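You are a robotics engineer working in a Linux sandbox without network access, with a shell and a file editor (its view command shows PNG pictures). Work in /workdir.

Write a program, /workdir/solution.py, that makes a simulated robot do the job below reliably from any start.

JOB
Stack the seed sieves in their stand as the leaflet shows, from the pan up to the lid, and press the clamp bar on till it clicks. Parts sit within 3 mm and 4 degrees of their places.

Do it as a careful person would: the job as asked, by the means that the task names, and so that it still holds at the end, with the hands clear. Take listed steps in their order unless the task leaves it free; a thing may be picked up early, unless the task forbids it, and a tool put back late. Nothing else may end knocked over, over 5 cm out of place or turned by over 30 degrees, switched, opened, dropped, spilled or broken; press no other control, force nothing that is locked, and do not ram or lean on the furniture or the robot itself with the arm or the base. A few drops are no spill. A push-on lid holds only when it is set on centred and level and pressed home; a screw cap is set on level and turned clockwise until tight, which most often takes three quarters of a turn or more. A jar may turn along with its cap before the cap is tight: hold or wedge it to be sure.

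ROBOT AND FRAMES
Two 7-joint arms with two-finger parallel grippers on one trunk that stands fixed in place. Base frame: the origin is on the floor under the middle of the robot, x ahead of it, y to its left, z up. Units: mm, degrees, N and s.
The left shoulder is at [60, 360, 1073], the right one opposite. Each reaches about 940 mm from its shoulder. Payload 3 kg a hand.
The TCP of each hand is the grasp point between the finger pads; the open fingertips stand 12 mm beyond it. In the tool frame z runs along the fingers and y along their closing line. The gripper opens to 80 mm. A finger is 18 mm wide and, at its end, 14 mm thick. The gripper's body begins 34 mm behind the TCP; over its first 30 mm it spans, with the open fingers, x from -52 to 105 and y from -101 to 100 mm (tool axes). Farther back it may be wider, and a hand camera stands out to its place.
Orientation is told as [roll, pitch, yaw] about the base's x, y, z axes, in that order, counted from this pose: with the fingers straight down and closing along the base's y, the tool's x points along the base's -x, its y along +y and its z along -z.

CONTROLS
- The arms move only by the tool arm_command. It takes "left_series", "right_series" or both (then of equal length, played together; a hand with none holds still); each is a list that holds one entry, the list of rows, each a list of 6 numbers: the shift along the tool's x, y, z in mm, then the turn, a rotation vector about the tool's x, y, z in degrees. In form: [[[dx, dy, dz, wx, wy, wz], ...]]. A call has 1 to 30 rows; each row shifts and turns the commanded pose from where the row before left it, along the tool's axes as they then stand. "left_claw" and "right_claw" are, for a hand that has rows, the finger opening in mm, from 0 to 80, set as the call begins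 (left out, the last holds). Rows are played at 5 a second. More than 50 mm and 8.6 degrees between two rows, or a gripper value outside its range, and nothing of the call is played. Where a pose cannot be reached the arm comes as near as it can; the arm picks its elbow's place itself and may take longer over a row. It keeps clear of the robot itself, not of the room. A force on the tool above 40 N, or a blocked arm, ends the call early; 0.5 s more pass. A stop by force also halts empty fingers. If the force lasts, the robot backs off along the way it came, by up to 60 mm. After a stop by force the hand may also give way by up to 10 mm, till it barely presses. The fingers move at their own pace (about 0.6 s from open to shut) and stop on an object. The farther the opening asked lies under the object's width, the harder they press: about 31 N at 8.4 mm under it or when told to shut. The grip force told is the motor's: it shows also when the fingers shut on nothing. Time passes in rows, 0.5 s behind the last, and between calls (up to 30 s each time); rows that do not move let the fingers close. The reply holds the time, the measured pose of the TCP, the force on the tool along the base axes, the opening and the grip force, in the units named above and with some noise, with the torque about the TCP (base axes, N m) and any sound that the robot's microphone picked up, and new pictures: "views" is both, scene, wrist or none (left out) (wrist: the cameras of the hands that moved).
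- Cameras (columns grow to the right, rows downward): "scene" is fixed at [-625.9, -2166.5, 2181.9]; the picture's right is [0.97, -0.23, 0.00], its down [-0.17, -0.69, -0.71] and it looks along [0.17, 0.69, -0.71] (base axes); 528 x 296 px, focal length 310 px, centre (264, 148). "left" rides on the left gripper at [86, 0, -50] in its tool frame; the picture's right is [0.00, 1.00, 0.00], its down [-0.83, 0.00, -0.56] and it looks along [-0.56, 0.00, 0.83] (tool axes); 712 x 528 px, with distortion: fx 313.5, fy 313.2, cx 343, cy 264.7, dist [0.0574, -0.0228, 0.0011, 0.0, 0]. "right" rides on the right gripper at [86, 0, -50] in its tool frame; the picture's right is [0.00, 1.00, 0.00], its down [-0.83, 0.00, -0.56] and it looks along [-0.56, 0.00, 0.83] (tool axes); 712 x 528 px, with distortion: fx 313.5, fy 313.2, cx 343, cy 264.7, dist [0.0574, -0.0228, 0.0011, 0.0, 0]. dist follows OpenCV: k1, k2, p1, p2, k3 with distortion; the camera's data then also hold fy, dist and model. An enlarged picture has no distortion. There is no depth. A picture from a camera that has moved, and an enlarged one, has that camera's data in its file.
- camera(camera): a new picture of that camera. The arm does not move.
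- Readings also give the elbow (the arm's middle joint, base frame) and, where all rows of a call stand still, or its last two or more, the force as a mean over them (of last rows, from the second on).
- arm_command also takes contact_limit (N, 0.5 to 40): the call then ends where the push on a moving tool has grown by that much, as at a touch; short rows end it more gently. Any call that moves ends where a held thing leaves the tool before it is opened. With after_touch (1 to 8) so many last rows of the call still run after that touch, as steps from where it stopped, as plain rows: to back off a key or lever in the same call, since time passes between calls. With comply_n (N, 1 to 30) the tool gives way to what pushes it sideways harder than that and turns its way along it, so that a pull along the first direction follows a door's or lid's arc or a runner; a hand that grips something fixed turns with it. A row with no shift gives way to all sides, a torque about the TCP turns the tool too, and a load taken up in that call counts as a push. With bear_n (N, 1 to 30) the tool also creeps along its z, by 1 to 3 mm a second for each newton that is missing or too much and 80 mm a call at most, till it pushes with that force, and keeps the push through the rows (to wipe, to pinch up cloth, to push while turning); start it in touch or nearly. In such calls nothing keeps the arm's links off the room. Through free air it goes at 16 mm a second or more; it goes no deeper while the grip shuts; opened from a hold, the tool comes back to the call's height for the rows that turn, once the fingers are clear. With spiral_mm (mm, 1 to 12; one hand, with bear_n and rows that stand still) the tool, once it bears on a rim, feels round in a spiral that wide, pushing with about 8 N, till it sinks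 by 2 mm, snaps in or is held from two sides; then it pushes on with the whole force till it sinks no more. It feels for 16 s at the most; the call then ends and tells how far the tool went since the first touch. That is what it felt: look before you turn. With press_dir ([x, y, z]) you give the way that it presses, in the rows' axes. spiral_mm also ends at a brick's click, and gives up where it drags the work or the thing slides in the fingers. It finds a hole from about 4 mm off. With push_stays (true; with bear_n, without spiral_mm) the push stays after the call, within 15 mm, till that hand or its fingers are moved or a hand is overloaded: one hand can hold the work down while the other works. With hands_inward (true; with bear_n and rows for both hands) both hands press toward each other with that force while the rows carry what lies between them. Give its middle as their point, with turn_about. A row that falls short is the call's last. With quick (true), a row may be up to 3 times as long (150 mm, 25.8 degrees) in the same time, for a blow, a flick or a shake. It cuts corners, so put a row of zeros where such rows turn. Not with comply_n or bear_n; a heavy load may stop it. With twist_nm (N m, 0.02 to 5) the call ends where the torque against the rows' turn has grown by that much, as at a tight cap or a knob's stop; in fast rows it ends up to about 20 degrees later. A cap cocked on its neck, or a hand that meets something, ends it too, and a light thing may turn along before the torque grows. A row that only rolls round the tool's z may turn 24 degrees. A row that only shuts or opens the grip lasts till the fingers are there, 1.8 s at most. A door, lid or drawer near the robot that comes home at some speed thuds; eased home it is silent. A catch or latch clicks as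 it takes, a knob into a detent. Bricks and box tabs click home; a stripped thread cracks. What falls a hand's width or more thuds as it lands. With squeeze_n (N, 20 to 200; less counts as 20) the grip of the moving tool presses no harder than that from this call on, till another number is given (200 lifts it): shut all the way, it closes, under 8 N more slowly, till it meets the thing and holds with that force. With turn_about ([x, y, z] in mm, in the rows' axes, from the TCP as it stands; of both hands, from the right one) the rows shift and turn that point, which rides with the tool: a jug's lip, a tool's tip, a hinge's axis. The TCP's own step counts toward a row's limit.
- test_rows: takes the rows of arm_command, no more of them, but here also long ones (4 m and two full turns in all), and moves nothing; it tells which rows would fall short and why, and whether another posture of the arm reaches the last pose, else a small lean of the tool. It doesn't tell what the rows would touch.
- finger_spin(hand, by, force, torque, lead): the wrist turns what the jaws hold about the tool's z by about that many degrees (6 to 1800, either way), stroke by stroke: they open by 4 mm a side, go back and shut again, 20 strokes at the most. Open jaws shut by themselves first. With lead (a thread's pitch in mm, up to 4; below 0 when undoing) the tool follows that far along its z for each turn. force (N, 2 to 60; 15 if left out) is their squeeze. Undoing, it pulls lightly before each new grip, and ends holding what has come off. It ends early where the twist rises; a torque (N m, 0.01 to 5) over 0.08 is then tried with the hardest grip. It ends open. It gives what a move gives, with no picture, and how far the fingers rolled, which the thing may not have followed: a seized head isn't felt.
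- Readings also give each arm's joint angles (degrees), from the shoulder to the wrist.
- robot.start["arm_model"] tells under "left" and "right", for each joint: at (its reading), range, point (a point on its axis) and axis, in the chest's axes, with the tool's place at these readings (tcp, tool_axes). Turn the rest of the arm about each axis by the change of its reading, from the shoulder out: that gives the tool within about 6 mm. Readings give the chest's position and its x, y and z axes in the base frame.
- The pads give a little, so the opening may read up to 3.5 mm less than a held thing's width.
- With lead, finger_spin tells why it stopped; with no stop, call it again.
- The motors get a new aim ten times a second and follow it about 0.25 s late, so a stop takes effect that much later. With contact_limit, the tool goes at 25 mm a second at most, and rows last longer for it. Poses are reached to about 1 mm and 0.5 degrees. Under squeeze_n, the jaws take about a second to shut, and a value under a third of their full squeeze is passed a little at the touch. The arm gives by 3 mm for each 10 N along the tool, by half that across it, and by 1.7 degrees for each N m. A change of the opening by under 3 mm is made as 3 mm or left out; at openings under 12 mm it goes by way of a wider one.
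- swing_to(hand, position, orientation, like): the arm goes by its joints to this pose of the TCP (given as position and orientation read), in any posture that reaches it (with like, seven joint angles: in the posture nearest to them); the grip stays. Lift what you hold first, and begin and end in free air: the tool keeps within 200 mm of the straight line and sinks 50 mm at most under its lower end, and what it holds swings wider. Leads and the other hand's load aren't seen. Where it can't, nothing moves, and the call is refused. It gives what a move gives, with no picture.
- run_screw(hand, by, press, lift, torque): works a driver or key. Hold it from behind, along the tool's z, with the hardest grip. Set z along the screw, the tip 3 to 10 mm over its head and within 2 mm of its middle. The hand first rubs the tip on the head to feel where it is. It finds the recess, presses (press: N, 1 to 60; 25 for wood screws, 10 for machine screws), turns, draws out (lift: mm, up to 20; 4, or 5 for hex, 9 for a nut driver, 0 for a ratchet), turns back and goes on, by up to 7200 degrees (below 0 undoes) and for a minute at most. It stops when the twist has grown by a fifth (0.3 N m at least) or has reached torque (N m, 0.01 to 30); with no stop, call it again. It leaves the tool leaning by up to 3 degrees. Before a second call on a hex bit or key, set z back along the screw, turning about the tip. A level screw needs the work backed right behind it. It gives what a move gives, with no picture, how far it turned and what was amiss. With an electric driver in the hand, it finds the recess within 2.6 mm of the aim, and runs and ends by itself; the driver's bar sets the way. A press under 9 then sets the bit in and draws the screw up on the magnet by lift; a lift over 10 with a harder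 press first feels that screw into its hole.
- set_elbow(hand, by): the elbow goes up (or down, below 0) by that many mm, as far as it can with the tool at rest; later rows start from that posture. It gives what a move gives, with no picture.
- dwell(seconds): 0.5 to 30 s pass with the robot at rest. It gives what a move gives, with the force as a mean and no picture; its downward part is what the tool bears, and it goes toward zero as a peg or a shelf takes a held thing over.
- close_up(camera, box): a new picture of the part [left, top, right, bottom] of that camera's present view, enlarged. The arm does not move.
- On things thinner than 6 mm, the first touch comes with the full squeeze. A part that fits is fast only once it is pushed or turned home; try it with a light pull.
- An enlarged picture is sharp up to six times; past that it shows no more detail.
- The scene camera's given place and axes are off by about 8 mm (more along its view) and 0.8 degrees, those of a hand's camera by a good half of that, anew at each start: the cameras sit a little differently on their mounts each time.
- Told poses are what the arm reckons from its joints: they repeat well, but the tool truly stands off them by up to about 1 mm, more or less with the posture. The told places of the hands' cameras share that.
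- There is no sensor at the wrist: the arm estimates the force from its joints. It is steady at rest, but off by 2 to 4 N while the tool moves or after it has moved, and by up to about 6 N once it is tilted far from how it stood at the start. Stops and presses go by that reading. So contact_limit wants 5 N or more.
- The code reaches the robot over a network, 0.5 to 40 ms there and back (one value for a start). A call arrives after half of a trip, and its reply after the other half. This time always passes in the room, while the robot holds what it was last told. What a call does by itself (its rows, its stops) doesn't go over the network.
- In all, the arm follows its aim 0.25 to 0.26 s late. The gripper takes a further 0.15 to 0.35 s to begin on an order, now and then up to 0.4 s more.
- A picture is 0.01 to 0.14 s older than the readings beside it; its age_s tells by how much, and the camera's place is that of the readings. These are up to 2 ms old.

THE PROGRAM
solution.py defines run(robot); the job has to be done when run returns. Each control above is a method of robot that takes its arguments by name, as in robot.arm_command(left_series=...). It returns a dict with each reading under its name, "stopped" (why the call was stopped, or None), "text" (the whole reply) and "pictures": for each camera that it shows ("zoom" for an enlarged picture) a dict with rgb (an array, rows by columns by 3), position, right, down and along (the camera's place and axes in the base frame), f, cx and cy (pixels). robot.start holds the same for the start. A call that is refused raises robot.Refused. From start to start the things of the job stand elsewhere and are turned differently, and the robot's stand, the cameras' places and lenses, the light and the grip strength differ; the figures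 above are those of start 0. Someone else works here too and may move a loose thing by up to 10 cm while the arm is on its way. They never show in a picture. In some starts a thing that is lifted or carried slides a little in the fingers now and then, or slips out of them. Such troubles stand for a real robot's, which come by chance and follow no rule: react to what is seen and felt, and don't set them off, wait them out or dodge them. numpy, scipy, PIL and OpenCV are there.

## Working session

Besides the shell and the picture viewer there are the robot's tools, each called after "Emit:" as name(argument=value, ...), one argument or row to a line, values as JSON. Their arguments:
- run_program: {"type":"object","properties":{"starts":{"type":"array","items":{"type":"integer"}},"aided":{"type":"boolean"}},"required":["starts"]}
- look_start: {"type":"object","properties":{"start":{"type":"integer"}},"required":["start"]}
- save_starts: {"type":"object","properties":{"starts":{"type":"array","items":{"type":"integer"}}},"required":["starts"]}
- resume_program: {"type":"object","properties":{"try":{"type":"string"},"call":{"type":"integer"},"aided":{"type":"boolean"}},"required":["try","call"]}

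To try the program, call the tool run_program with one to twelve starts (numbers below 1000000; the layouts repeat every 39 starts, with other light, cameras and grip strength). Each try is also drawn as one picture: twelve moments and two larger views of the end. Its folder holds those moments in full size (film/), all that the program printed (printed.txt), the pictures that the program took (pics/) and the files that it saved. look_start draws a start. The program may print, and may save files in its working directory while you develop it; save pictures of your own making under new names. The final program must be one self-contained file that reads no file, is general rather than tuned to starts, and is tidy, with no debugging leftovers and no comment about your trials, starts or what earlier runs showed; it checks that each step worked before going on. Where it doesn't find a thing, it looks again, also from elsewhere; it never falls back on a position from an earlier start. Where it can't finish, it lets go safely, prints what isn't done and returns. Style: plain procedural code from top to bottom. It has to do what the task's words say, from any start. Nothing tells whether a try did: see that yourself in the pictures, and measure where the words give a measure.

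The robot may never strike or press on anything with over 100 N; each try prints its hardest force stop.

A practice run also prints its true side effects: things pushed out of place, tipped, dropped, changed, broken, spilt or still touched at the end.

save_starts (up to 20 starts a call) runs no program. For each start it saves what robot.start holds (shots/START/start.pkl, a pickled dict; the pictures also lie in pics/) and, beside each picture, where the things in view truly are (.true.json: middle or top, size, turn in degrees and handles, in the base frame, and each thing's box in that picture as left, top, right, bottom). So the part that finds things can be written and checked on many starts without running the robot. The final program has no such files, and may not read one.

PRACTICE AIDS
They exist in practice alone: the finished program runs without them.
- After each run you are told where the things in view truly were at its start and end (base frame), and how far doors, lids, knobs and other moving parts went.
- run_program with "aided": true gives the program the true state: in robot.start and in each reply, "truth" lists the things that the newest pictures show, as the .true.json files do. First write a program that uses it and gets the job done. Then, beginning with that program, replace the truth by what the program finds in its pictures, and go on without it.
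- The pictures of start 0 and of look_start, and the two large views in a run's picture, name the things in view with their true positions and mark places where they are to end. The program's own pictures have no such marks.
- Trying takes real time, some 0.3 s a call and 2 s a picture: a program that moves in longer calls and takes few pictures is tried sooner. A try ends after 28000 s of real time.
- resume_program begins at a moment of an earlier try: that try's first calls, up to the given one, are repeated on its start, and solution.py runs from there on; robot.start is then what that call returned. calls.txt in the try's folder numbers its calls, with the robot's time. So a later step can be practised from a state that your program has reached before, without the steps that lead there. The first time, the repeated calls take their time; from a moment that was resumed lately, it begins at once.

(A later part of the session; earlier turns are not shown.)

```bash
cd /workdir && wc -l src/*.py dev/*.py && cat dev/build.sh && cat dev/debug.py
```

```text
    90 src/a_head.py
   136 src/b_vision.py
   191 src/c_fit.py
   244 src/d_plan.py
   444 src/e_act.py
    46 dev/base.py
    42 dev/col.py
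    49 dev/data.py
    75 dev/debug.py
     5 dev/ed.py
    13 dev/elbows.py
    14 dev/handm.py
    32 dev/layouts.py
     9 dev/logm.py
     9 dev/mont.py
     9 dev/reach.py
    15 dev/t1.py
    17 dev/t_bar.py
    21 dev/t_barmap.py
    26 dev/t_bias.py
    36 dev/t_bundle.py
    18 dev/t_cal.py
    19 dev/t_close.py
    32 dev/t_far.py
    11 dev/t_held.py
    20 dev/t_label.py
    14 dev/t_label2.py
    22 dev/t_leaf.py
    27 dev/t_lens.py
    36 dev/t_plan.py
    71 dev/t_replay.py
    14 dev/t_search.py
    13 dev/t_show.py
    16 dev/t_slide.py
  1836 total
#!/bin/bash
cd /workdir; cat src/a_head.py src/b_vision.py src/c_fit.py src/d_plan.py src/e_act.py > solution.py
[ "$1" = final ] || cat dev/debug.py >> solution.py
python3 -c "import solution" && wc -l solution.py


# ======== development appendix
import pickle as _pk, time as _time, traceback as _tb
_D = {'f': None, 'job': None, 'T': {}, 'views': []}
_N = {'seed pan': 'pan', 'sieve lid': 'lid', 'clamp bar': 'bar', 'sieve stand': 'stand', 'leaflet': 'leaflet', **{c + ' sieve': c for c in SIEVES}}
def _fmt(v):
    if isinstance(v, np.ndarray): return '[' + ' '.join(f'{x:.1f}' for x in v.ravel()[:9]) + ']'
    if isinstance(v, (float, np.floating)): return f'{v:.2f}'
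    if isinstance(v, dict): return '{' + ' '.join(f'{k}={_fmt(x)}' for k, x in v.items() if k not in ('marks', 'axes', 'from')) + '}'
    if isinstance(v, (list, tuple)): return '(' + ' '.join(_fmt(x) for x in v) + ')'
    return str(v)
def _log(*a):
    t = _D['job']['now'].get('clock', 0) if _D['job'] else 0
    _D['f'].write(f'{t:6.1f} ' + ' '.join(_fmt(x) for x in a) + '\n'); _D['f'].flush()
class _Robot:
    def __init__(s, r): s.r = r; s.start = r.start; s.Refused = r.Refused; s.n = 0
    def __getattr__(s, k):
        def call(**kw):
            s.n += 1
            try: rep = getattr(s.r, k)(**kw)
            except s.Refused as e: _log('REFUSED', k, e); raise
            for t in rep.get('truth') or []:
                if t['name'] in _N: _D['T'][_N[t['name']]] = t
            if k == 'arm_command':
                h = 'left' if 'left_series' in kw else 'right'
                o = {a: b for a, b in kw.items() if 'series' not in a}
                _log(f'      #{s.n}', h[0], len(kw[h + '_series'][0]), o if o else '', '->', np.array(rep[h + '_position']), np.array(rep[h + '_orientation']), 'F', np.array(rep[h + '_ft_force']), 'w', rep[h + '_gripper_width'], (rep['stopped'] or '')[:90], rep.get('heard') or '', 'elbow', np.round(rep[h + '_elbow']).astype(int).tolist())
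            elif k == 'set_elbow':
                h = kw['hand']; _log(f'      #{s.n} elbow', rep[h + '_elbow'], rep[h + '_joint angles'], rep[h + '_position'], rep['stopped'])
            elif k == 'camera':
                h = kw['camera']; now = {**_D['job']['now'], **rep}
                pic = dict(rep['pictures'][h]); pic['rgb'] = cv2.imencode('.jpg', pic['rgb'], [cv2.IMWRITE_JPEG_QUALITY, 97, cv2.IMWRITE_JPEG_SAMPLING_FACTOR, cv2.IMWRITE_JPEG_SAMPLING_FACTOR_444])[1]
                with open('views.pkl', 'ab') as f:
                    _pk.dump(dict(n=s.n, hand=h, reading={**{a: b for a, b in now.items() if a.startswith(h)}, 'pictures': {h: pic}}, mount=_D['job']['mounts'][h].copy(), truth=rep.get('truth'),
                              held=_D['job']['held'], places=_D['job']['places'], seated=_D['job']['seated'], by=[x.name for x in _tb.extract_stack()[-5:-2]]), f)
                _log(f'      #{s.n} picture', h)
            return rep
        return call
def _err(name, centre):
    t = _D['T'].get('stand' if name == 'base' else name)
    return '' if t is None else 'err' + _fmt(np.array([centre[0] - t['centre'][0], centre[1] - t['centre'][1], centre[2] - t['foot_top_z'][0]])) + f" true yaw {t['yaw']} tilt {t['tilt']}"
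def _wrap(name, after):
    inner = globals()[name]
    def outer(*a, **k):
        t0 = _time.process_time()
        if a and isinstance(a[0], dict) and 'robot' in a[0] and _D['job'] is None: _D['job'] = a[0]
        try: r = inner(*a, **k)
        except RuntimeError as e: _log('!!', name, e); raise
        if after: after(r, _time.process_time() - t0, *a, **k)
        return r
    globals()[name] = outer
def _after_survey(r, dt, job):
    _log('survey', dt, job['mounts'])
    for n, p in job['places'].items(): _log('   ', n, p, _err(n, p['centre']))
    _pk.dump({k: v for k, v in job.items() if k in ('places', 'bare', 'hand', 'seated', 'front')}, open(f"survey{int(job['now']['clock'])}.pkl", 'wb'))
def _after_fit(r, dt, view, name, centre, axes, slack):
    if not any(x.name == 'locate' for x in _tb.extract_stack()):
        _log('   fit', name, r[0], 'moved', r[0] - centre, 'yaw', bearing(r[1][:, 0]), 'tilt', np.degrees(r[1][:2, 2]), 'q', r[2], _err(name, r[0]))
_wrap('rise', None)
_wrap('survey', _after_survey); _wrap('fit', _after_fit)
_wrap('plan_for', lambda r, dt, job, name: _log('PLAN', name, r, dt))
_wrap('note_label', lambda r, dt, place, marks: _log('   label', place['label'], 'sharp', f"{place['sharpness']:.3f}", 'this', label_of(marks)))
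_wrap('inspect', lambda r, dt, job, hand, name: _log('inspect', name, job['places'][name], job['mounts'][hand]))
_wrap('touch_down', lambda r, dt, *a: _log('touch_down left', r))
_wrap('look_at_held', lambda r, dt, job, hand: _log('   held', job['held']))
_wrap('check_seated', lambda r, dt, job, hand, name: _log('SEATED' if r else '!! not seated', name))
_wrap('choose_front', lambda r, dt, job: _log('front', r, dt))
_wrap('fit_part', None); _wrap('seat_seen', lambda r, dt, job, view, name: _log('   aim', r, _err('stand', r), 'consensus', _err('stand', job['places']['stand']['centre'])))
_run = run
def run(robot):
    _D['f'] = open('log.txt', 'w')
    try: _run(_Robot(robot))
    except Exception: _log(_tb.format_exc()); raise
    _log('END')
```

```bash
cd /workdir && cat src/a_head.py src/b_vision.py
```

```text
"""Stack the seed sieves in their stand and press the clamp bar on.

Lengths are in mm, angles in degrees. A pose is a position and a matrix whose columns are its axes.
The place of a thing is the middle of its underside, and its yaw.
"""
import heapq
from itertools import product, takewhile

import cv2
import numpy as np
from scipy.ndimage import uniform_filter1d
from scipy.spatial.transform import Rotation

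# The parts, in the leaflet's order. The sieves' labels all face one long side of the stand.
SIEVES = ["blue", "green", "yellow", "orange", "red"]
STACK = ["pan"] + SIEVES + ["lid"]
PARTS = STACK + ["bar"]
HUES = {"blue": 137, "green": -140, "yellow": -81, "orange": -58, "red": -7}
TABLE = 740.0
RADIUS, HEIGHT, SPIGOT, PITCH = 29.0, 27.0, 6.0, 21.0
LABEL_ARC = 54
BAR = (148.0, 22.0, 12.0)
BASE = (160.0, 96.0, 14.0)
POST_OFFSET, POST_HEIGHT = 60.0, 183.0
LEAFLET = (420.0, 193.0, 265.0)

# How each thing is gripped: the TCP's height over its underside, its width there, and the opening to pass it.
GRIPS = {**{name: (24.0, 57.5, 72.0) for name in ["pan"] + SIEVES}, "lid": (25.0, 19.0, 45.0), "bar": (14.0, 21.5, 45.0)}

# The robot. The hand's pieces are boxes in the tool frame: middle, half size, rounding about z.
SIDE = {"left": 1, "right": -1}
UP = np.array([0.0, 0.0, 1.0])
FINGERS_DOWN = np.diag([-1.0, 1.0, -1.0])
HAND = [((0, 0, -73), (8, 91, 39), 12), ((0, 0, -100), (0, 20, 12), 32), ((-41, 0, -64), (11, 16, 18), 0),
        ((92, 0, -67), (18, 12, 17), 0), ((57, 0, -88), (28, 5, 12), 0), ((0, 0, -150), (0, 0, 38), 44),
        ((0, 0, -134), (13, 70, 21), 20)]
UPPER_ARM, FOREARM, WRIST_BACK, WRIST_OFFSET = 326.5, 392.7, 207.0, 88.0
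ELBOW_KINK = np.radians(12.1)
LEAST_ROOM, AMPLE_ROOM = 4.0, 14.0
TRANSIT, CRUISE, LOOK_HEIGHT = 985.0, 1040.0, 66.0
PARK = np.array([540.0, 350.0, 1300.0])
OUTLOOKS = [((420, 100, 1130), -10, 22), ((600, 170, 1100), -100, 12), ((740, 80, 1090), -190, 22)]
MORE_OUTLOOKS = [((760, 20, 1060), -120, 30), ((520, -60, 1100), -150, 20), ((380, 60, 1100), -60, 25)]

# The map of the table.
CELL = 3.0
GRID = np.stack(np.meshgrid(np.arange(120, 1250, CELL), np.arange(-720, 560, CELL)), -1)


# ---------------------------------------------------------------- geometry

def wrap(angle):
    return (angle + 180.0) % 360.0 - 180.0


def unit(vector):
    return vector / np.linalg.norm(vector)


def heading(angle):
    a = np.radians(angle)
    return np.stack([np.cos(a), np.sin(a), np.zeros_like(a)], -1)


def bearing(vector):
    return np.degrees(np.arctan2(vector[..., 1], vector[..., 0]))


def turned(vector):
    return Rotation.from_rotvec(vector, degrees=True).as_matrix()


def ramp(value, zero, one):
    return np.clip((value - zero) / (one - zero), 0.0, 1.0)


def tool_axes(yaw, pitch=0.0):
    """With no pitch the fingers point down and the camera looks towards yaw."""
    return turned(UP * yaw) @ turned([0.0, pitch, 0.0]) @ FINGERS_DOWN


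def tool_pose(reading, hand):
    axes = Rotation.from_euler("xyz", reading[hand + "_orientation"], degrees=True).as_matrix()
    return np.array(reading[hand + "_position"], float), axes @ FINGERS_DOWN


def finger_boxes(opening):
    return [((0, side * (opening / 2 + out), z), half, 0) for side in (1, -1)
            for out, z, half in ((7.25, 1, (9, 7.25, 11)), (13.5, -22, (11, 13.5, 12)))]


# ---------------------------------------------------------------- pictures

def camera_pose(view):
    """Place and axes (right, down, along) of the camera, with the measured error of its mount."""
    picture, mount = view["picture"], view["mount"]
    axes = np.array([picture["right"], picture["down"], picture["along"]]).T
    return picture["position"] + axes @ mount[:3], axes @ turned(mount[3:])


def project(view, points):
    picture = view["picture"]
    eye, axes = camera_pose(view)
    local = (points - eye) @ axes
    depth = np.maximum(local[..., 2], 1e-3)
    x, y = local[..., 0] / depth, local[..., 1] / depth
    k1, k2, p1, p2, _ = picture["dist"]
    r2 = np.minimum(x * x + y * y, 2.5)
    stretch = 1 + k1 * r2 + k2 * r2 * r2
    u = x * stretch + 2 * p1 * x * y + p2 * (r2 + 2 * x * x)
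    v = y * stretch + 2 * p2 * x * y + p1 * (r2 + 2 * y * y)
    return np.stack([picture["cx"] + picture["f"] * u, picture["cy"] + picture["fy"] * v], -1)


def sample(image, pixels):
    pixels = np.clip(pixels, -1e4, 1e4).astype(np.float32)
    return cv2.remap(image, pixels[..., 0], pixels[..., 1], cv2.INTER_LINEAR)


def make_view(reading, hand, mount):
    """A picture with maps that tell how much each pixel looks like the table and like each thing."""
    view = {"picture": reading["pictures"][hand], "hand": hand, "mount": mount}
    light = cv2.GaussianBlur(view["picture"]["rgb"].astype(np.float32), (0, 0), 0.8) + 4
    red, blue = np.log(light[..., 0] / light[..., 1]), np.log(light[..., 2] / light[..., 1])
    teal = (red < -0.15) & (red > -0.8) & (np.abs(blue + 0.05) < 0.25)
    red, blue = [tint - (np.median(tint[teal]) if teal.any() else 0) for tint in (red, blue)]
    table = ramp(np.hypot(red, 0.7 * blue), 0.2, 0.07)
    hue = np.degrees(np.arctan2(blue - 0.04, red - 0.25))
    colour = np.hypot(blue - 0.04, red - 0.25)
    grey = ramp(red, 0.05, 0.2) * ramp(colour, 0.45, 0.25)
    around = [cv2.blur(cv2.blur(image, (91, 91)), (91, 91)) + 0.02 * image.mean() + 1e-6
              for image in (table * light[..., 1], table)]
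    bright = light[..., 1] * around[1] / around[0]

    free = np.ones(table.shape, np.float32)
    position, axes = tool_pose(reading, hand)
    corners = np.array([(x, y, z) for x in (1, -1) for y in (1, -1) for z in (1, -1)])
    for middle, half, _ in finger_boxes(reading[hand + "_gripper_width"]):
        pixels = project(view, position + (middle + corners * (np.array(half) + 4)) @ axes.T)
        cv2.fillConvexPoly(free, cv2.convexHull(pixels.astype(np.int32)), 0)

    view["maps"] = {name: ramp(colour, 0.35, 0.7) * ramp(np.abs(wrap(hue - own)), width, width / 2)
                    for (name, own), width in zip(HUES.items(), (40, 28, 16, 16, 32))}
    view["maps"].update(free=free, rgb=light, table=table, grey=grey, shine=np.log(light.sum(-1)),
                        light=grey * ramp(bright, 0.65, 1.0), dark=grey * ramp(bright, 1.2, 0.8))
    return view


# ---------------------------------------------------------------- finding things on the table

def table_map(views, channel, height):
    """One map of every view, laid on a level plane, and where each view sees that plane."""
    plane = np.dstack([GRID, np.full(GRID.shape[:2], TABLE + height)])
    pixels = [project(view, plane) for view in views]
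    seen = np.array([sample(view["maps"]["free"], at) for view, at in zip(views, pixels)])
    return np.array([sample(view["maps"][channel], at) for view, at in zip(views, pixels)]) * seen, seen


def mean_map(views, channel, height):
    values, seen = table_map(views, channel, height)
    return values.sum(0) / np.maximum(seen.sum(0), 1)


def share(image, mask):
    return cv2.filter2D(image, -1, (mask / mask.sum()).astype(np.float32), borderType=cv2.BORDER_CONSTANT)


def stencil(size, yaw, middle=(0, 0)):
    """For the cells round the middle: how far outside a disc (yaw None) or a rectangle they lie."""
    cells = int((np.hypot(size[0], size[1]) / 2 + 40) / CELL)
    x, y = np.meshgrid(*[np.arange(-cells, cells + 1) * CELL] * 2)
    if yaw is None:
        return np.hypot(x - middle[0], y - middle[1]) - size[0] / 2
    c, s, _ = heading(yaw)
    return np.maximum(np.abs(x * c + y * s) - size[0] / 2, np.abs(y * c - x * s) - size[1] / 2)


def best_match(scores, yaws):
    which, row, column = np.unravel_index(np.argmax(scores), np.shape(scores))
    place = {"centre": np.append(GRID[row, column], TABLE), "yaw": yaws[which]}
    return place, scores[which][row, column]


def search(views, name):
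    """The spot where the thing's colour fills its shape with table all round it, and how well it does."""
    channel = {"pan": "light", "bar": "light", "lid": "dark", "stand": "grey"}.get(name, name)
    height = {"lid": 8, "bar": 12, "stand": 10}.get(name, 18)
    size = {"bar": BAR, "stand": BASE}.get(name, (2 * RADIUS, 2 * RADIUS))
    own, table = mean_map(views, channel, height), mean_map(views, "table", height)
    yaws = np.arange(0.0, 180.0, 5.0) if name in ("bar", "stand") else [None]
    scores = []
    for yaw in yaws:
        out = stencil(size, yaw)
        inside, beside = (out < 0) & (out > (-9 if name in SIEVES else -50)), (out > 8) & (out < 20)
        score = (share(own, inside) - share(own, beside)) * share(table, beside)
        if name == "bar":
            ends = [stencil(size, None, heading(yaw) * x) < 4 - BAR[0] / 2 for x in (POST_OFFSET, -POST_OFFSET)]
            score *= ramp(share(own, ends[0] | ends[1]), 1.6, 0.6)
        scores.append(score * ramp(share(table, inside), 0.9, 0.0))
    return best_match(scores, yaws)


def bare_table(views):
    """Where some view shows the table's top."""
    return np.array([cv2.blur(layer, (3, 3)) for layer in table_map(views, "table", 0)[0]]).max(0)


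def inland(bare):
    """How far each cell lies inside the table's edges."""
    wide = cv2.morphologyEx((bare > 0.6).astype(np.uint8), cv2.MORPH_OPEN, np.ones((15, 15), np.uint8))
    table = cv2.fillConvexPoly(np.zeros_like(wide), cv2.convexHull(cv2.findNonZero(wide)), 1)
    return cv2.distanceTransform(table, cv2.DIST_L2, 5) * CELL


def find_leaflet(views):
    """The leaflet is a large rectangle on the table that no view shows as table."""
    bare = bare_table(views)
    paper = mean_map(views, "grey", 0) * (1 - bare)
    table = (inland(bare) > 0).astype(np.float32)
    yaws = np.arange(0.0, 180.0, 1.5)
    scores = []
    for yaw in yaws:
        out = stencil(LEAFLET, yaw) + CELL
        contrast = share(bare, (out > 0) & (out < 9)) - share(bare, (out < 0) & (out > -9))
        scores.append(share(paper - 2 * bare, out < 0) * ramp(contrast, 0.1, 1.0) * ramp(share(table, out < 0), 0.3, 0.7))
    return best_match(scores, yaws)[0]
```

```bash
cd /workdir && cat src/c_fit.py src/d_plan.py
```

```text
# ---------------------------------------------------------------- fitting outlines

def arc(channel, radius, z, middle=0.0, half=180.0, sense=1, x=0.0):
    """An edge: its map, its points, and their tangents; the map falls off to the right of the tangent."""
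    count = int(half * radius / 150) + 8
    angles = middle + half * np.linspace(-1, 1, count, endpoint=False) + half / count
    return channel, heading(angles) * radius + [x, 0, z], heading(angles + 90) * sense


def sides(channel, size, eye):
    """The edges of a box against what lies behind it; with no eye, those of its top."""
    edges = []
    for quarter in range(4):
        out, along = heading(90.0 * quarter), heading(90.0 * quarter + 90)
        depth, length = size[quarter % 2] / 2, size[1 - quarter % 2] / 2 - 4
        z = 0.0 if eye is not None and eye @ out > depth else size[2]
        steps = np.linspace(-length, length, int(length / 4) + 5)[:, None]
        edges.append((channel, out * depth + along * steps + UP * z, along + 0 * steps))
    return edges


def outline(name, eye):
    """The edges of a thing in its own frame, as seen from eye."""
    if name == "bar":
        holes = [arc("shine", 4.7, BAR[2], sense=-1, x=x) for x in (POST_OFFSET, -POST_OFFSET)]
        return sides("grey", BAR, eye) + sides("shine", BAR, None) + holes
    if name in ("stand", "base"):
        ring = [arc("shine", 32.5, 20.0), arc("shine", 27.7, 20.0, sense=-1)]
        return sides("grey", BASE, eye) + (ring if name == "stand" else [])
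    toward = bearing(eye)
    half = np.degrees(np.arccos(min(1.0, RADIUS / np.hypot(eye[0], eye[1]))))
    channel = {"pan": "light", "footed pan": "light", "lid": "dark"}.get(name, name)
    edges = [arc("shine", 32.5, 0.0, toward, half) if name == "footed pan" else arc(channel, RADIUS, SPIGOT, toward, half)]
    if name == "lid":
        if eye[2] > 1.1 * np.hypot(eye[0], eye[1]):
            return edges + [arc(channel, RADIUS, 9.0, toward + 180, 180 - half)]
        return edges + [arc(channel, RADIUS, 9.0, toward + side * 95, 20) for side in (1, -1)]
    edges.append(arc(channel, RADIUS, HEIGHT, toward + 180, 180 - half))
    if np.linalg.norm(eye) < 200:
        edges += [arc("shine", RADIUS, HEIGHT, toward, half), arc("shine", RADIUS - 1.6, HEIGHT, sense=-1)]
    return edges


def find_edges(view, edges, centre, axes, window):
    """For each point of the edges: its pixel, its normal, and how far out and how strong the nearest edge is."""
    steps = np.arange(-window - 1.0, window + 1.1, 0.5)
    found = []
    for channel, points, tangents in edges:
        pixels = project(view, centre + points @ axes.T)
        along = project(view, centre + (points + 0.1 * tangents) @ axes.T) - pixels
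        along /= np.linalg.norm(along, axis=1, keepdims=True) + 1e-9
        normals = along[:, ::-1] * [-1, 1]
        lines = pixels[:, None] + normals[:, None] * steps[:, None]
        profile = sum(sample(view["maps"][channel], lines + along[:, None] * k) for k in (-1.5, 0, 1.5)) / 3
        free = sample(view["maps"]["free"], lines) > 0.99
        drop = np.maximum(profile[:, :-4] - profile[:, 4:], 0) * free[:, :-4] * free[:, 4:]
        offsets = steps[2:-2]
        peak = np.argmax(drop * np.exp(-0.5 * (offsets / window) ** 2), axis=1)
        rgb = sample(view["maps"]["rgb"], lines)
        weight = np.sum((rgb[:, :-4] - rgb[:, 4:]) ** 2, -1) ** 2 * (np.abs(offsets - offsets[peak][:, None]) < 1.6) * (drop > 0)
        strength = ramp(drop[np.arange(len(peak)), peak], *((0.03, 0.12) if channel == "shine" else (0.1, 0.35)))
        found.append((pixels, normals, weight @ offsets / (weight.sum(1) + 1e-9), strength, free[:, len(steps) // 2]))
    return [np.concatenate(column) for column in zip(*found)]


def fit(view, name, centre, axes, slack):
    """Fit a thing's outline to a view, starting at a pose.

    slack tells how far off the pose may be, along and about the thing's own axes.
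    Gives the pose, and the share of the visible outline that lies on an edge.
    """
    eye = (camera_pose(view)[0] - centre) @ axes
    edges = outline(name, eye)
    points = np.concatenate([edge[1] for edge in edges])
    slack = np.append(np.maximum(slack, 1e-3), 0.7)
    change = np.zeros(7)

    def moved(by):
        return centre + axes @ by[:3], axes @ turned(by[3:6])

    window = np.clip(2 * slack[:3].max() * view["picture"]["f"] / np.linalg.norm(eye), 4, 45)
    for _ in range(7):
        pixels, normals, offsets, strength, seen = find_edges(view, edges, *moved(change), round(window))
        slopes = np.ones((len(points), 7))
        for k in range(6):
            middle, frame = moved(change + 0.1 * np.eye(7)[k])
            slopes[:, k] = np.sum((project(view, middle + points @ frame.T) - pixels) * normals, axis=1) / 0.1
        offsets -= change[6]
        step = np.zeros(7)
        for scale in np.geomspace(window, max(window / 4, 1.0), 5):
            weight = strength / (1 + ((offsets - slopes @ step) / scale) ** 2) ** 2 / scale ** 2
            step = np.linalg.solve(slopes.T * weight @ slopes + np.diag(slack ** -2.0),
                                   slopes.T @ (weight * offsets) - change / slack ** 2)
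        change += step
        window = max(window * 0.55, 3)
    parts = np.concatenate([np.full(len(edge[1]), 1 / len(edge[1]) / len(edges)) for edge in edges])
    quality = parts @ (strength * (np.abs(offsets - slopes @ step) < 1.5)) / max(parts @ seen, 0.5)
    return *moved(change), quality


def fit_upright(view, name, place, slack):
    """Fit a thing that stands level."""
    free_yaw = 0 if name in STACK else slack / 2
    centre, axes, quality = fit(view, name, place["centre"], turned(UP * (place["yaw"] or 0)),
                                [slack, slack, min(slack, 4), 0, 0, free_yaw])
    return {"centre": centre, "yaw": bearing(axes[:, 0]) if free_yaw else place["yaw"]}, quality


def blank_out(view, name, centre, axes):
    """Keep later fits from using the pixels that a part covers."""
    if name == "bar":
        rim = np.array([(x, y, 0) for x in (1, -1) for y in (1, -1)]) * (np.array(BAR) / 2 + 1)
        points = [rim, rim + UP * BAR[2]]
    else:
        rim = heading(np.arange(0.0, 360.0, 10.0))
        points = [rim * (RADIUS - 1), rim * (RADIUS + 0.5) + UP * SPIGOT, rim * (RADIUS + 0.5) + UP * (9 if name == "lid" else HEIGHT)]
    pixels = project(view, centre + np.concatenate(points) @ axes.T)
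    cv2.fillConvexPoly(view["maps"]["free"], cv2.convexHull(pixels.astype(np.int32)), 0)


def wall_marks(view, name, centre, axes):
    """For each degree round a sieve's wall: above 0 where the view shows label, below 0 where bare wall."""
    out = heading(np.arange(360.0)) @ axes.T
    wall = centre + RADIUS * out[:, None] + np.array([15.0, 17.0, 19.5, 25.5])[:, None] * axes[:, 2]
    ray = camera_pose(view)[0] - wall[:, 1]
    detail = view["picture"]["f"] * np.sum(ray * out, axis=1) / np.sum(ray * ray, axis=1)
    own, grey, free = [sample(view["maps"][channel], project(view, wall)) for channel in (name, "grey", "free")]
    clear = ramp(own[:, 3], 0.1, 0.4) * free.min(1) * ramp(detail, 0.08, 0.2)
    return clear * detail ** 2 * np.mean((1 - own + grey) / 2 - own, axis=1, where=np.arange(4) < 3)


def label_of(marks):
    """The likeliest direction of the label, and how sharply one of its ends was seen."""
    def spread(width):
        return uniform_filter1d(marks, width, mode="wrap")

    middle = np.argmax(spread(LABEL_ARC + 1) + 0.02 * spread(2 * LABEL_ARC))
    near = spread(9)
    ends = [min(near[(middle + side * (LABEL_ARC // 2 - 6)) % 360], -near[(middle + side * (LABEL_ARC // 2 + 6)) % 360])
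            for side in (1, -1)]
    return float(middle), max(ends)


def sight_of(view, place, fitted):
    """What a view tells about a place, in the camera's own frame."""
    eye, axes = camera_pose(view)
    return {"hand": view["hand"], "camera": camera_pose(dict(view, mount=np.zeros(6))), "place": place,
            "ray": (fitted["centre"] - eye) @ axes, "yaw": fitted["yaw"]}


def adjust(mounts, sights):
    """Correct the cameras' mounts and the places that were sighted, so that all sights agree."""
    places = list({id(sight["place"]): sight["place"] for sight in sights}.values())
    column = {id(place): 12 + 2 * k for k, place in enumerate(places)}
    rows, sums = np.zeros((len(sights), 3, 12 + 2 * len(places))), np.zeros((len(sights), 3))
    for k, sight in enumerate(sights):
        (eye, axes), ray, place = sight["camera"], sight["ray"], sight["place"]
        first, spot, reach = 6 * list(SIDE).index(sight["hand"]), column[id(place)], np.linalg.norm(ray)
        lengthwise = np.outer(ray, ray) / reach ** 2
        trust = (np.eye(3) - lengthwise) / (0.2 + reach / 200) + lengthwise / (0.5 + reach ** 2 / 15000)
        rows[k, :, first:first + 6] = trust @ np.hstack([np.eye(3), np.radians(np.cross(np.eye(3), ray)).T])
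        rows[k, :, spot:spot + 2] = -trust @ axes.T[:, :2]
        sums[k] = trust @ ((place["centre"] - eye) @ axes - ray)
    prior = np.diag(np.append([5, 5, 8, 0.5, 0.5, 0.5] * 2, [100] * 2 * len(places)) ** -2.0)
    weight = np.ones(len(sights))
    for _ in range(12):
        values = np.linalg.solve(np.einsum("k,kia,kib->ab", weight, rows, rows) + prior,
                                 np.einsum("k,kia,ki->a", weight, rows, sums))
        weight = 1 / (1 + np.sum((rows @ values - sums) ** 2, axis=1) / 4)
    for k, hand in enumerate(SIDE):
        mounts[hand][:] = values[6 * k:6 * k + 6]
    for place in places:
        place["centre"][:2] += values[column[id(place)]:][:2]


def locate(views, mounts, sights, names, slack):
    """Find things in a set of views. Gives those that more than one view confirms, and their sights."""
    places, new = {}, []
    for name in names:
        place, score = search(views, name)
        fits = [(view, *fit_upright(view, name, place, slack)) for view in views] if score > 0.1 else []
        own = [sight_of(view, place, fitted) for view, fitted, quality in fits if quality > 0.6]
        if len(own) > 1:
            if place["yaw"] is not None:
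                place["yaw"] += np.median([wrap(sight["yaw"] - place["yaw"]) for sight in own])
            places[name] = place
            new += own
    adjust(mounts, sights + new)
    return places, new


# ---------------------------------------------------------------- planning

def shoulder(hand):
    return np.array([60.0, 360.0 * SIDE[hand], 1073.0])


def wrist_turn(hand, position, yaw):
    """How far the last joint stands from the middle of its range."""
    return wrap(yaw - bearing(position - shoulder(hand)) + 45 * SIDE[hand])


def seat_of(job, name):
    """Where the middle of a part's underside belongs."""
    height = 167.0 if name == "bar" else BASE[2] + PITCH * STACK.index(name)
    return job["places"]["stand"]["centre"] + UP * height


def obstacles(job, but=None):
    """Points on everything that stands on the table or in the stand."""
    def block(size, z, step):
        x, y = np.meshgrid(*[np.linspace(-side / 2, side / 2, int(side / step) + 2) for side in size[:2]])
        return np.column_stack([x.ravel(), y.ravel(), np.full(x.size, z)])

    ring, cloud = heading(np.arange(0.0, 360.0, 15.0)), [np.zeros((1, 3))]
    stacked = {name: {"centre": seat_of(job, name), "yaw": None} for name in job["seated"]}
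    for name, place in {**job["places"], **stacked}.items():
        if name == "stand":
            points = [block(BASE, BASE[2], 10)] + [ring[::3] * (6 if z < 170 else 4) + [x, 0, z]
                                                   for x in (POST_OFFSET, -POST_OFFSET) for z in np.arange(POST_HEIGHT, 20, -16)]
        elif name == "leaflet":
            points = [block((LEAFLET[0] + 12, 0), z, 10) + [0, side * (3 + LEAFLET[1] / 2 * (1 - z / LEAFLET[2])), 0]
                      for side in (1, -1) for z in np.linspace(0, LEAFLET[2], 16)]
        elif name == "bar":
            points = [block(BAR, BAR[2], 10)]
        else:
            points = [ring * RADIUS + UP * 9, ring * 10 + UP * HEIGHT] if name == "lid" else [ring * RADIUS + UP * HEIGHT]
        if name != but:
            cloud.append(place["centre"] + np.concatenate(points) @ turned(UP * (place["yaw"] or 0)).T)
    return np.unique(np.concatenate(cloud), axis=0)


def arm_links(hand, position, axes):
    """Wrist, forearm and elbow (kept up) as rods (start, end, radius), and how far the arm is from its limits."""
    root, knuckle = shoulder(hand), position - WRIST_BACK * axes[:, 2]
    forward, leaning = unit(knuckle - root), axes[2, 2] > -0.999
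    for _ in range(4 if leaning else 1):
        wrist = knuckle - WRIST_OFFSET * unit(forward - axes[:, 2] * (forward @ axes[:, 2]))
        span = np.linalg.norm(wrist - root)
        along = (wrist - root) / span
        above = unit(UP - along * along[2])
        bend = np.arccos(min(1.0, (FOREARM ** 2 + span ** 2 - UPPER_ARM ** 2) / (2 * FOREARM * span)))
        forward = along * np.cos(bend + ELBOW_KINK) - above * np.sin(bend + ELBOW_KINK)
    elbow = wrist - FOREARM * (along * np.cos(bend) - above * np.sin(bend))
    left, across = np.cross(axes[:, 2], wrist - knuckle) / WRIST_OFFSET, np.cross(above, along)
    rods = [(knuckle, wrist, 51), (wrist - 10 * left, wrist + 80 * left, 50), (wrist, wrist - 384 * forward, 54),
            (wrist + 80 * left, wrist + 20 * left - 220 * forward, 48), (elbow - 50 * across, elbow + 50 * across, 56)]
    longest = max(span, np.linalg.norm(wrist + UP * (TRANSIT - position[2]) - root))
    wrist_bend = np.degrees(np.arccos(forward @ axes[:, 2])) if leaning else 90.0
    return rods, min(UPPER_ARM + FOREARM - longest, span - 270, wrist_bend - 20)


def room(hand, position, yaw, pitch, opening, cloud):
    """The clearance of hand and forearm in a pose; below 0 if the arm cannot take that pose."""
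    axes = tool_axes(yaw, pitch)
    rods, spare = arm_links(hand, position, axes)
    spare = min(spare, 150 - abs(wrist_turn(hand, position, yaw)))
    if spare < 0:
        return spare - 100
    least = min(50.0, LEAST_ROOM + spare)
    local = (cloud[np.linalg.norm(cloud - position, axis=1) < 240] - position) @ axes
    for middle, half, rounding in HAND + finger_boxes(opening):
        out = np.maximum(np.abs(local - middle) - half, 0)
        flat = np.maximum(np.hypot(out[:, 0], out[:, 1]) - rounding, 0)
        least = np.min(np.hypot(flat, out[:, 2]), initial=least)
    tall = cloud[cloud[:, 2] > rods[0][1][2] - 130]
    for start, end, radius in rods:
        line = end - start
        nearest = start + np.clip((tall - start) @ line / (line @ line), 0, 1)[:, None] * line
        least = np.min(np.linalg.norm(tall - nearest, axis=1) - radius, initial=least)
    return least


def grip_point(name, centre, yaw, pitch):
    """A leaning hand grips a little higher and, to reach farther, short of a round part's middle."""
    short = 0.0 if name in ("lid", "bar") else min(14.0, pitch / 2.5)
    return centre + UP * (GRIPS[name][0] + min(pitch, 35) / 10) + heading(yaw) * short


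def grip_room(name, hand, centre, yaw, pitch, cloud):
    return min(AMPLE_ROOM, room(hand, grip_point(name, centre, yaw, pitch), yaw, pitch, GRIPS[name][2], cloud))


def ways_in(job, name):
    """The most upright ways for a hand to bring a part to its seat: (room, hand, yaw, pitch).

    A sieve is held so that the hand's camera sees its label.
    """
    stand = job["places"]["stand"]
    yaws = stand["yaw"] + np.arange(0.0, 360.0, 180.0 if name == "bar" else 3.0)
    if name in SIEVES:
        yaws = yaws[np.abs(wrap(yaws + 180 - stand["yaw"] - job["front"])) < 62]
    cloud = obstacles(job, but=name)
    for pitch in (0.0, 10.0, 20.0, 30.0):
        ways = [(grip_room(name, hand, seat_of(job, name), yaw, pitch, cloud), hand, yaw, pitch)
                for hand in SIDE for yaw in yaws]
        ways = [way for way in ways if way[0] >= LEAST_ROOM]
        if ways:
            return ways
    return []


def direct_plan(job, name, place, ways, cloud, least):
    """The roomiest way to take a part from a place straight to its seat, or None."""
    plans = []
    for hand, pitch in {(way[1], way[3]) for way in ways}:
        own = sorted((way for way in ways if way[1] == hand), reverse=True)
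        if name in SIEVES:
            turn = place["label"] - job["places"]["stand"]["yaw"] - job["front"]
            pairs = [(way, way[2] + turn) for way in own]
        else:
            yaws = place["yaw"] + np.array([0.0, 180.0]) if name == "bar" else np.arange(0.0, 360.0, 10.0)
            pairs = [(min(own, key=lambda way: abs(wrap(way[2] - yaw)) / 90 - way[0]), yaw) for yaw in yaws]
        for way, yaw in pairs:
            free = grip_room(name, hand, place["centre"], yaw, pitch, cloud)
            merit = min(free, way[0]) + (free + way[0]) / 10 + (hand == job["hand"]) - abs(wrap(way[2] - yaw)) / 400
            if free >= least:
                plans.append({"merit": merit, "hand": hand, "yaw": yaw, "pitch": pitch,
                              "point": grip_point(name, place["centre"], yaw, pitch), "put": way[2]})
    return max(plans, key=lambda plan: plan["merit"], default=None)


def open_spots(job, name, cloud):
    """Spots of bare table with room for a part, the most open first."""
    free = cv2.distanceTransform((job["bare"] > 0.6).astype(np.uint8), cv2.DIST_L2, 5)[::10, ::10].ravel() * CELL
    spots = np.column_stack([GRID[::10, ::10].reshape(-1, 2), np.full(len(free), TABLE)])
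    spots, free = spots[free > 40], free[free > 40]
    gap = np.array([np.hypot(*(cloud - spot)[:, :2].T).min() for spot in spots])
    reach = np.max([np.hypot(*(spots - shoulder(hand))[:, :2].T) for hand in SIDE], axis=0)
    order = np.argsort(np.maximum(reach, 700) / 5 - np.minimum(gap, 120) - np.minimum(free, 60))
    return [spots[k] for k in order if min(gap[k], free[k] + 10) > (90 if name == "bar" else 50)]


def moved_place(place, centre, turn):
    moved = {"centre": centre.copy(), "yaw": None if place["yaw"] is None else place["yaw"] + turn}
    if "label" in place:
        moved.update(label=place["label"] + turn, marks=np.roll(place["marks"], round(turn)) / 4)
    return moved


def best_take(job, name, place, cloud, least, pitches):
    """The best of all grips on a part, as (hand, yaw, pitch, centre), or None. The bar may be taken off its middle."""
    yaws, centres = np.arange(0.0, 360.0, 6.0), [place["centre"]]
    if name == "bar":
        yaws = place["yaw"] + np.array([0.0, 180.0])
        centres += [place["centre"] + heading(place["yaw"]) * x for x in (20, -20, 40, -40, 60, -60)]
    takes = []
    for hand, yaw, pitch, centre in product(SIDE, yaws, pitches, centres):
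        free = grip_room(name, hand, centre, yaw, pitch, cloud)
        merit = (free - pitch / 6 - np.linalg.norm(centre - place["centre"]) / 20 + (hand == job["hand"]) / 2
                 + heading(yaw) @ unit(shoulder(hand) - centre) / 4)
        if free >= least:
            takes.append((merit, (hand, yaw, pitch, centre)))
    return max(takes, key=lambda take: take[0])[1] if takes else None


def staging_plan(job, name, place, ways, cloud, least):
    """A way to move a part to an open spot from which it can go straight to its seat, or None."""
    found = best_take(job, name, place, cloud, least, np.arange(0.0, 46.0, 5.0))
    if found is None:
        return None
    hand, take, pitch, centre = found
    plans, ways = [], sorted(ways, reverse=True)[:12]
    for spot in open_spots(job, name, cloud)[:150]:
        for turn in np.arange(-160.0, 161.0, 20.0) if pitch < 12 else np.arange(-40.0, 41.0, 20.0):
            free = grip_room(name, hand, spot + turned(UP * turn) @ (centre - place["centre"]), take + turn, pitch, cloud)
            after = free > 9 and direct_plan(job, name, moved_place(place, spot, turn), ways, cloud, 9)
            if after:
                plans.append({"merit": after["merit"] + free / 3 - abs(turn) / 100 - len(plans) / 20, "hand": hand, "yaw": take,
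                              "pitch": pitch, "point": grip_point(name, centre, take, pitch), "put": take + turn, "spot": spot})
        if len(plans) > 12:
            break
    return max(plans, key=lambda plan: plan["merit"], default=None)


def push_point(face, way, yaw, pitch):
    """Where the TCP stands when the shut fingertips, just above the table, touch the middle of a face."""
    corners = np.array([(x, y, 12) for x in (9, -9) for y in (14, -14)]) @ tool_axes(yaw, pitch).T
    leading = np.average(corners, axis=0, weights=np.exp(2 * corners @ way))
    return face - leading * [1, 1, 0] + UP * (3.5 - corners[:, 2].min())


def shove_plan(job, place, cloud, least):
    """The first push on the shortest way to slide the bar to where a hand can take it, or None."""
    from_edge, low = inland(job["bare"]), cloud[cloud[:, 2] < TABLE + 30]
    steps = 10 * heading(place["yaw"] + np.arange(0.0, 360.0, 90.0))
    pushers = [[{"hand": hand, "yaw": yaw, "pitch": pitch, "point": push_point(-step * BAR[k % 2] / 20, step / 10, yaw, pitch)}
                for pitch, hand, yaw in product((0.0, 12.0, 24.0), SIDE, place["yaw"] + np.arange(0.0, 360.0, 15.0))]
               for k, step in enumerate(steps)]

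    def leeway(centre):
        out = np.abs((low - centre) @ turned(UP * place["yaw"]))[:, :2] - np.array(BAR[:2]) / 2
        column, row = ((centre[:2] - GRID[0, 0]) / CELL).astype(int)
        return min(out.max(1).min(), from_edge[row, column] - 35)

    def push_room(pusher, centre):
        return min(AMPLE_ROOM, room(pusher["hand"], centre + pusher["point"], pusher["yaw"], pusher["pitch"], 0.0, cloud))

    queue, seen = [(0, [])], set()
    while queue and queue[0][0] < 50:
        cost, path = heapq.heappop(queue)
        centre = place["centre"] + steps[path].sum(0)
        if tuple(centre.round()) in seen or leeway(centre) < min(5, leeway(place["centre"])):
            continue
        if path and not any(min(push_room(pusher, centre), push_room(pusher, centre - 2 * steps[path[-1]])) >= least
                            for pusher in pushers[path[-1]]):
            continue
        seen.add(tuple(centre.round()))
        if path and best_take(job, "bar", dict(place, centre=centre), cloud, 3 * LEAST_ROOM, (0.0, 20.0)):
            break
        for k in range(4):
            heapq.heappush(queue, (cost + 1 + 6 * (path[-1:] != [k]), path + [k]))
    else:
        return None
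    step, count = steps[path[0]], min(10, len(list(takewhile(lambda k: k == path[0], path))))
    kept = np.minimum.accumulate([[push_room(pusher, place["centre"] + step * k) for pusher in pushers[path[0]]]
                                  for k in range(-1, count + 1)])
    kept = kept[kept.max(1) >= least]
    pusher = pushers[path[0]][np.argmax(kept[-1])]
    touch = place["centre"] + pusher["point"]
    return dict(pusher, point=touch - 0.8 * step, end=touch + step * (len(kept) - 2))


def plan_for(job, name):
    """The next move for a part, with a wide margin if there is a way, else with a narrow one."""
    place, ways, cloud = job["places"][name], ways_in(job, name), obstacles(job, but=name)
    for least in (2 * LEAST_ROOM, LEAST_ROOM, 1.0) if ways else ():
        plan = (direct_plan(job, name, place, ways, cloud, least)
                or staging_plan(job, name, place, ways, cloud, least)
                or name == "bar" and shove_plan(job, place, cloud, least))
        if plan:
            return plan
    return None
```

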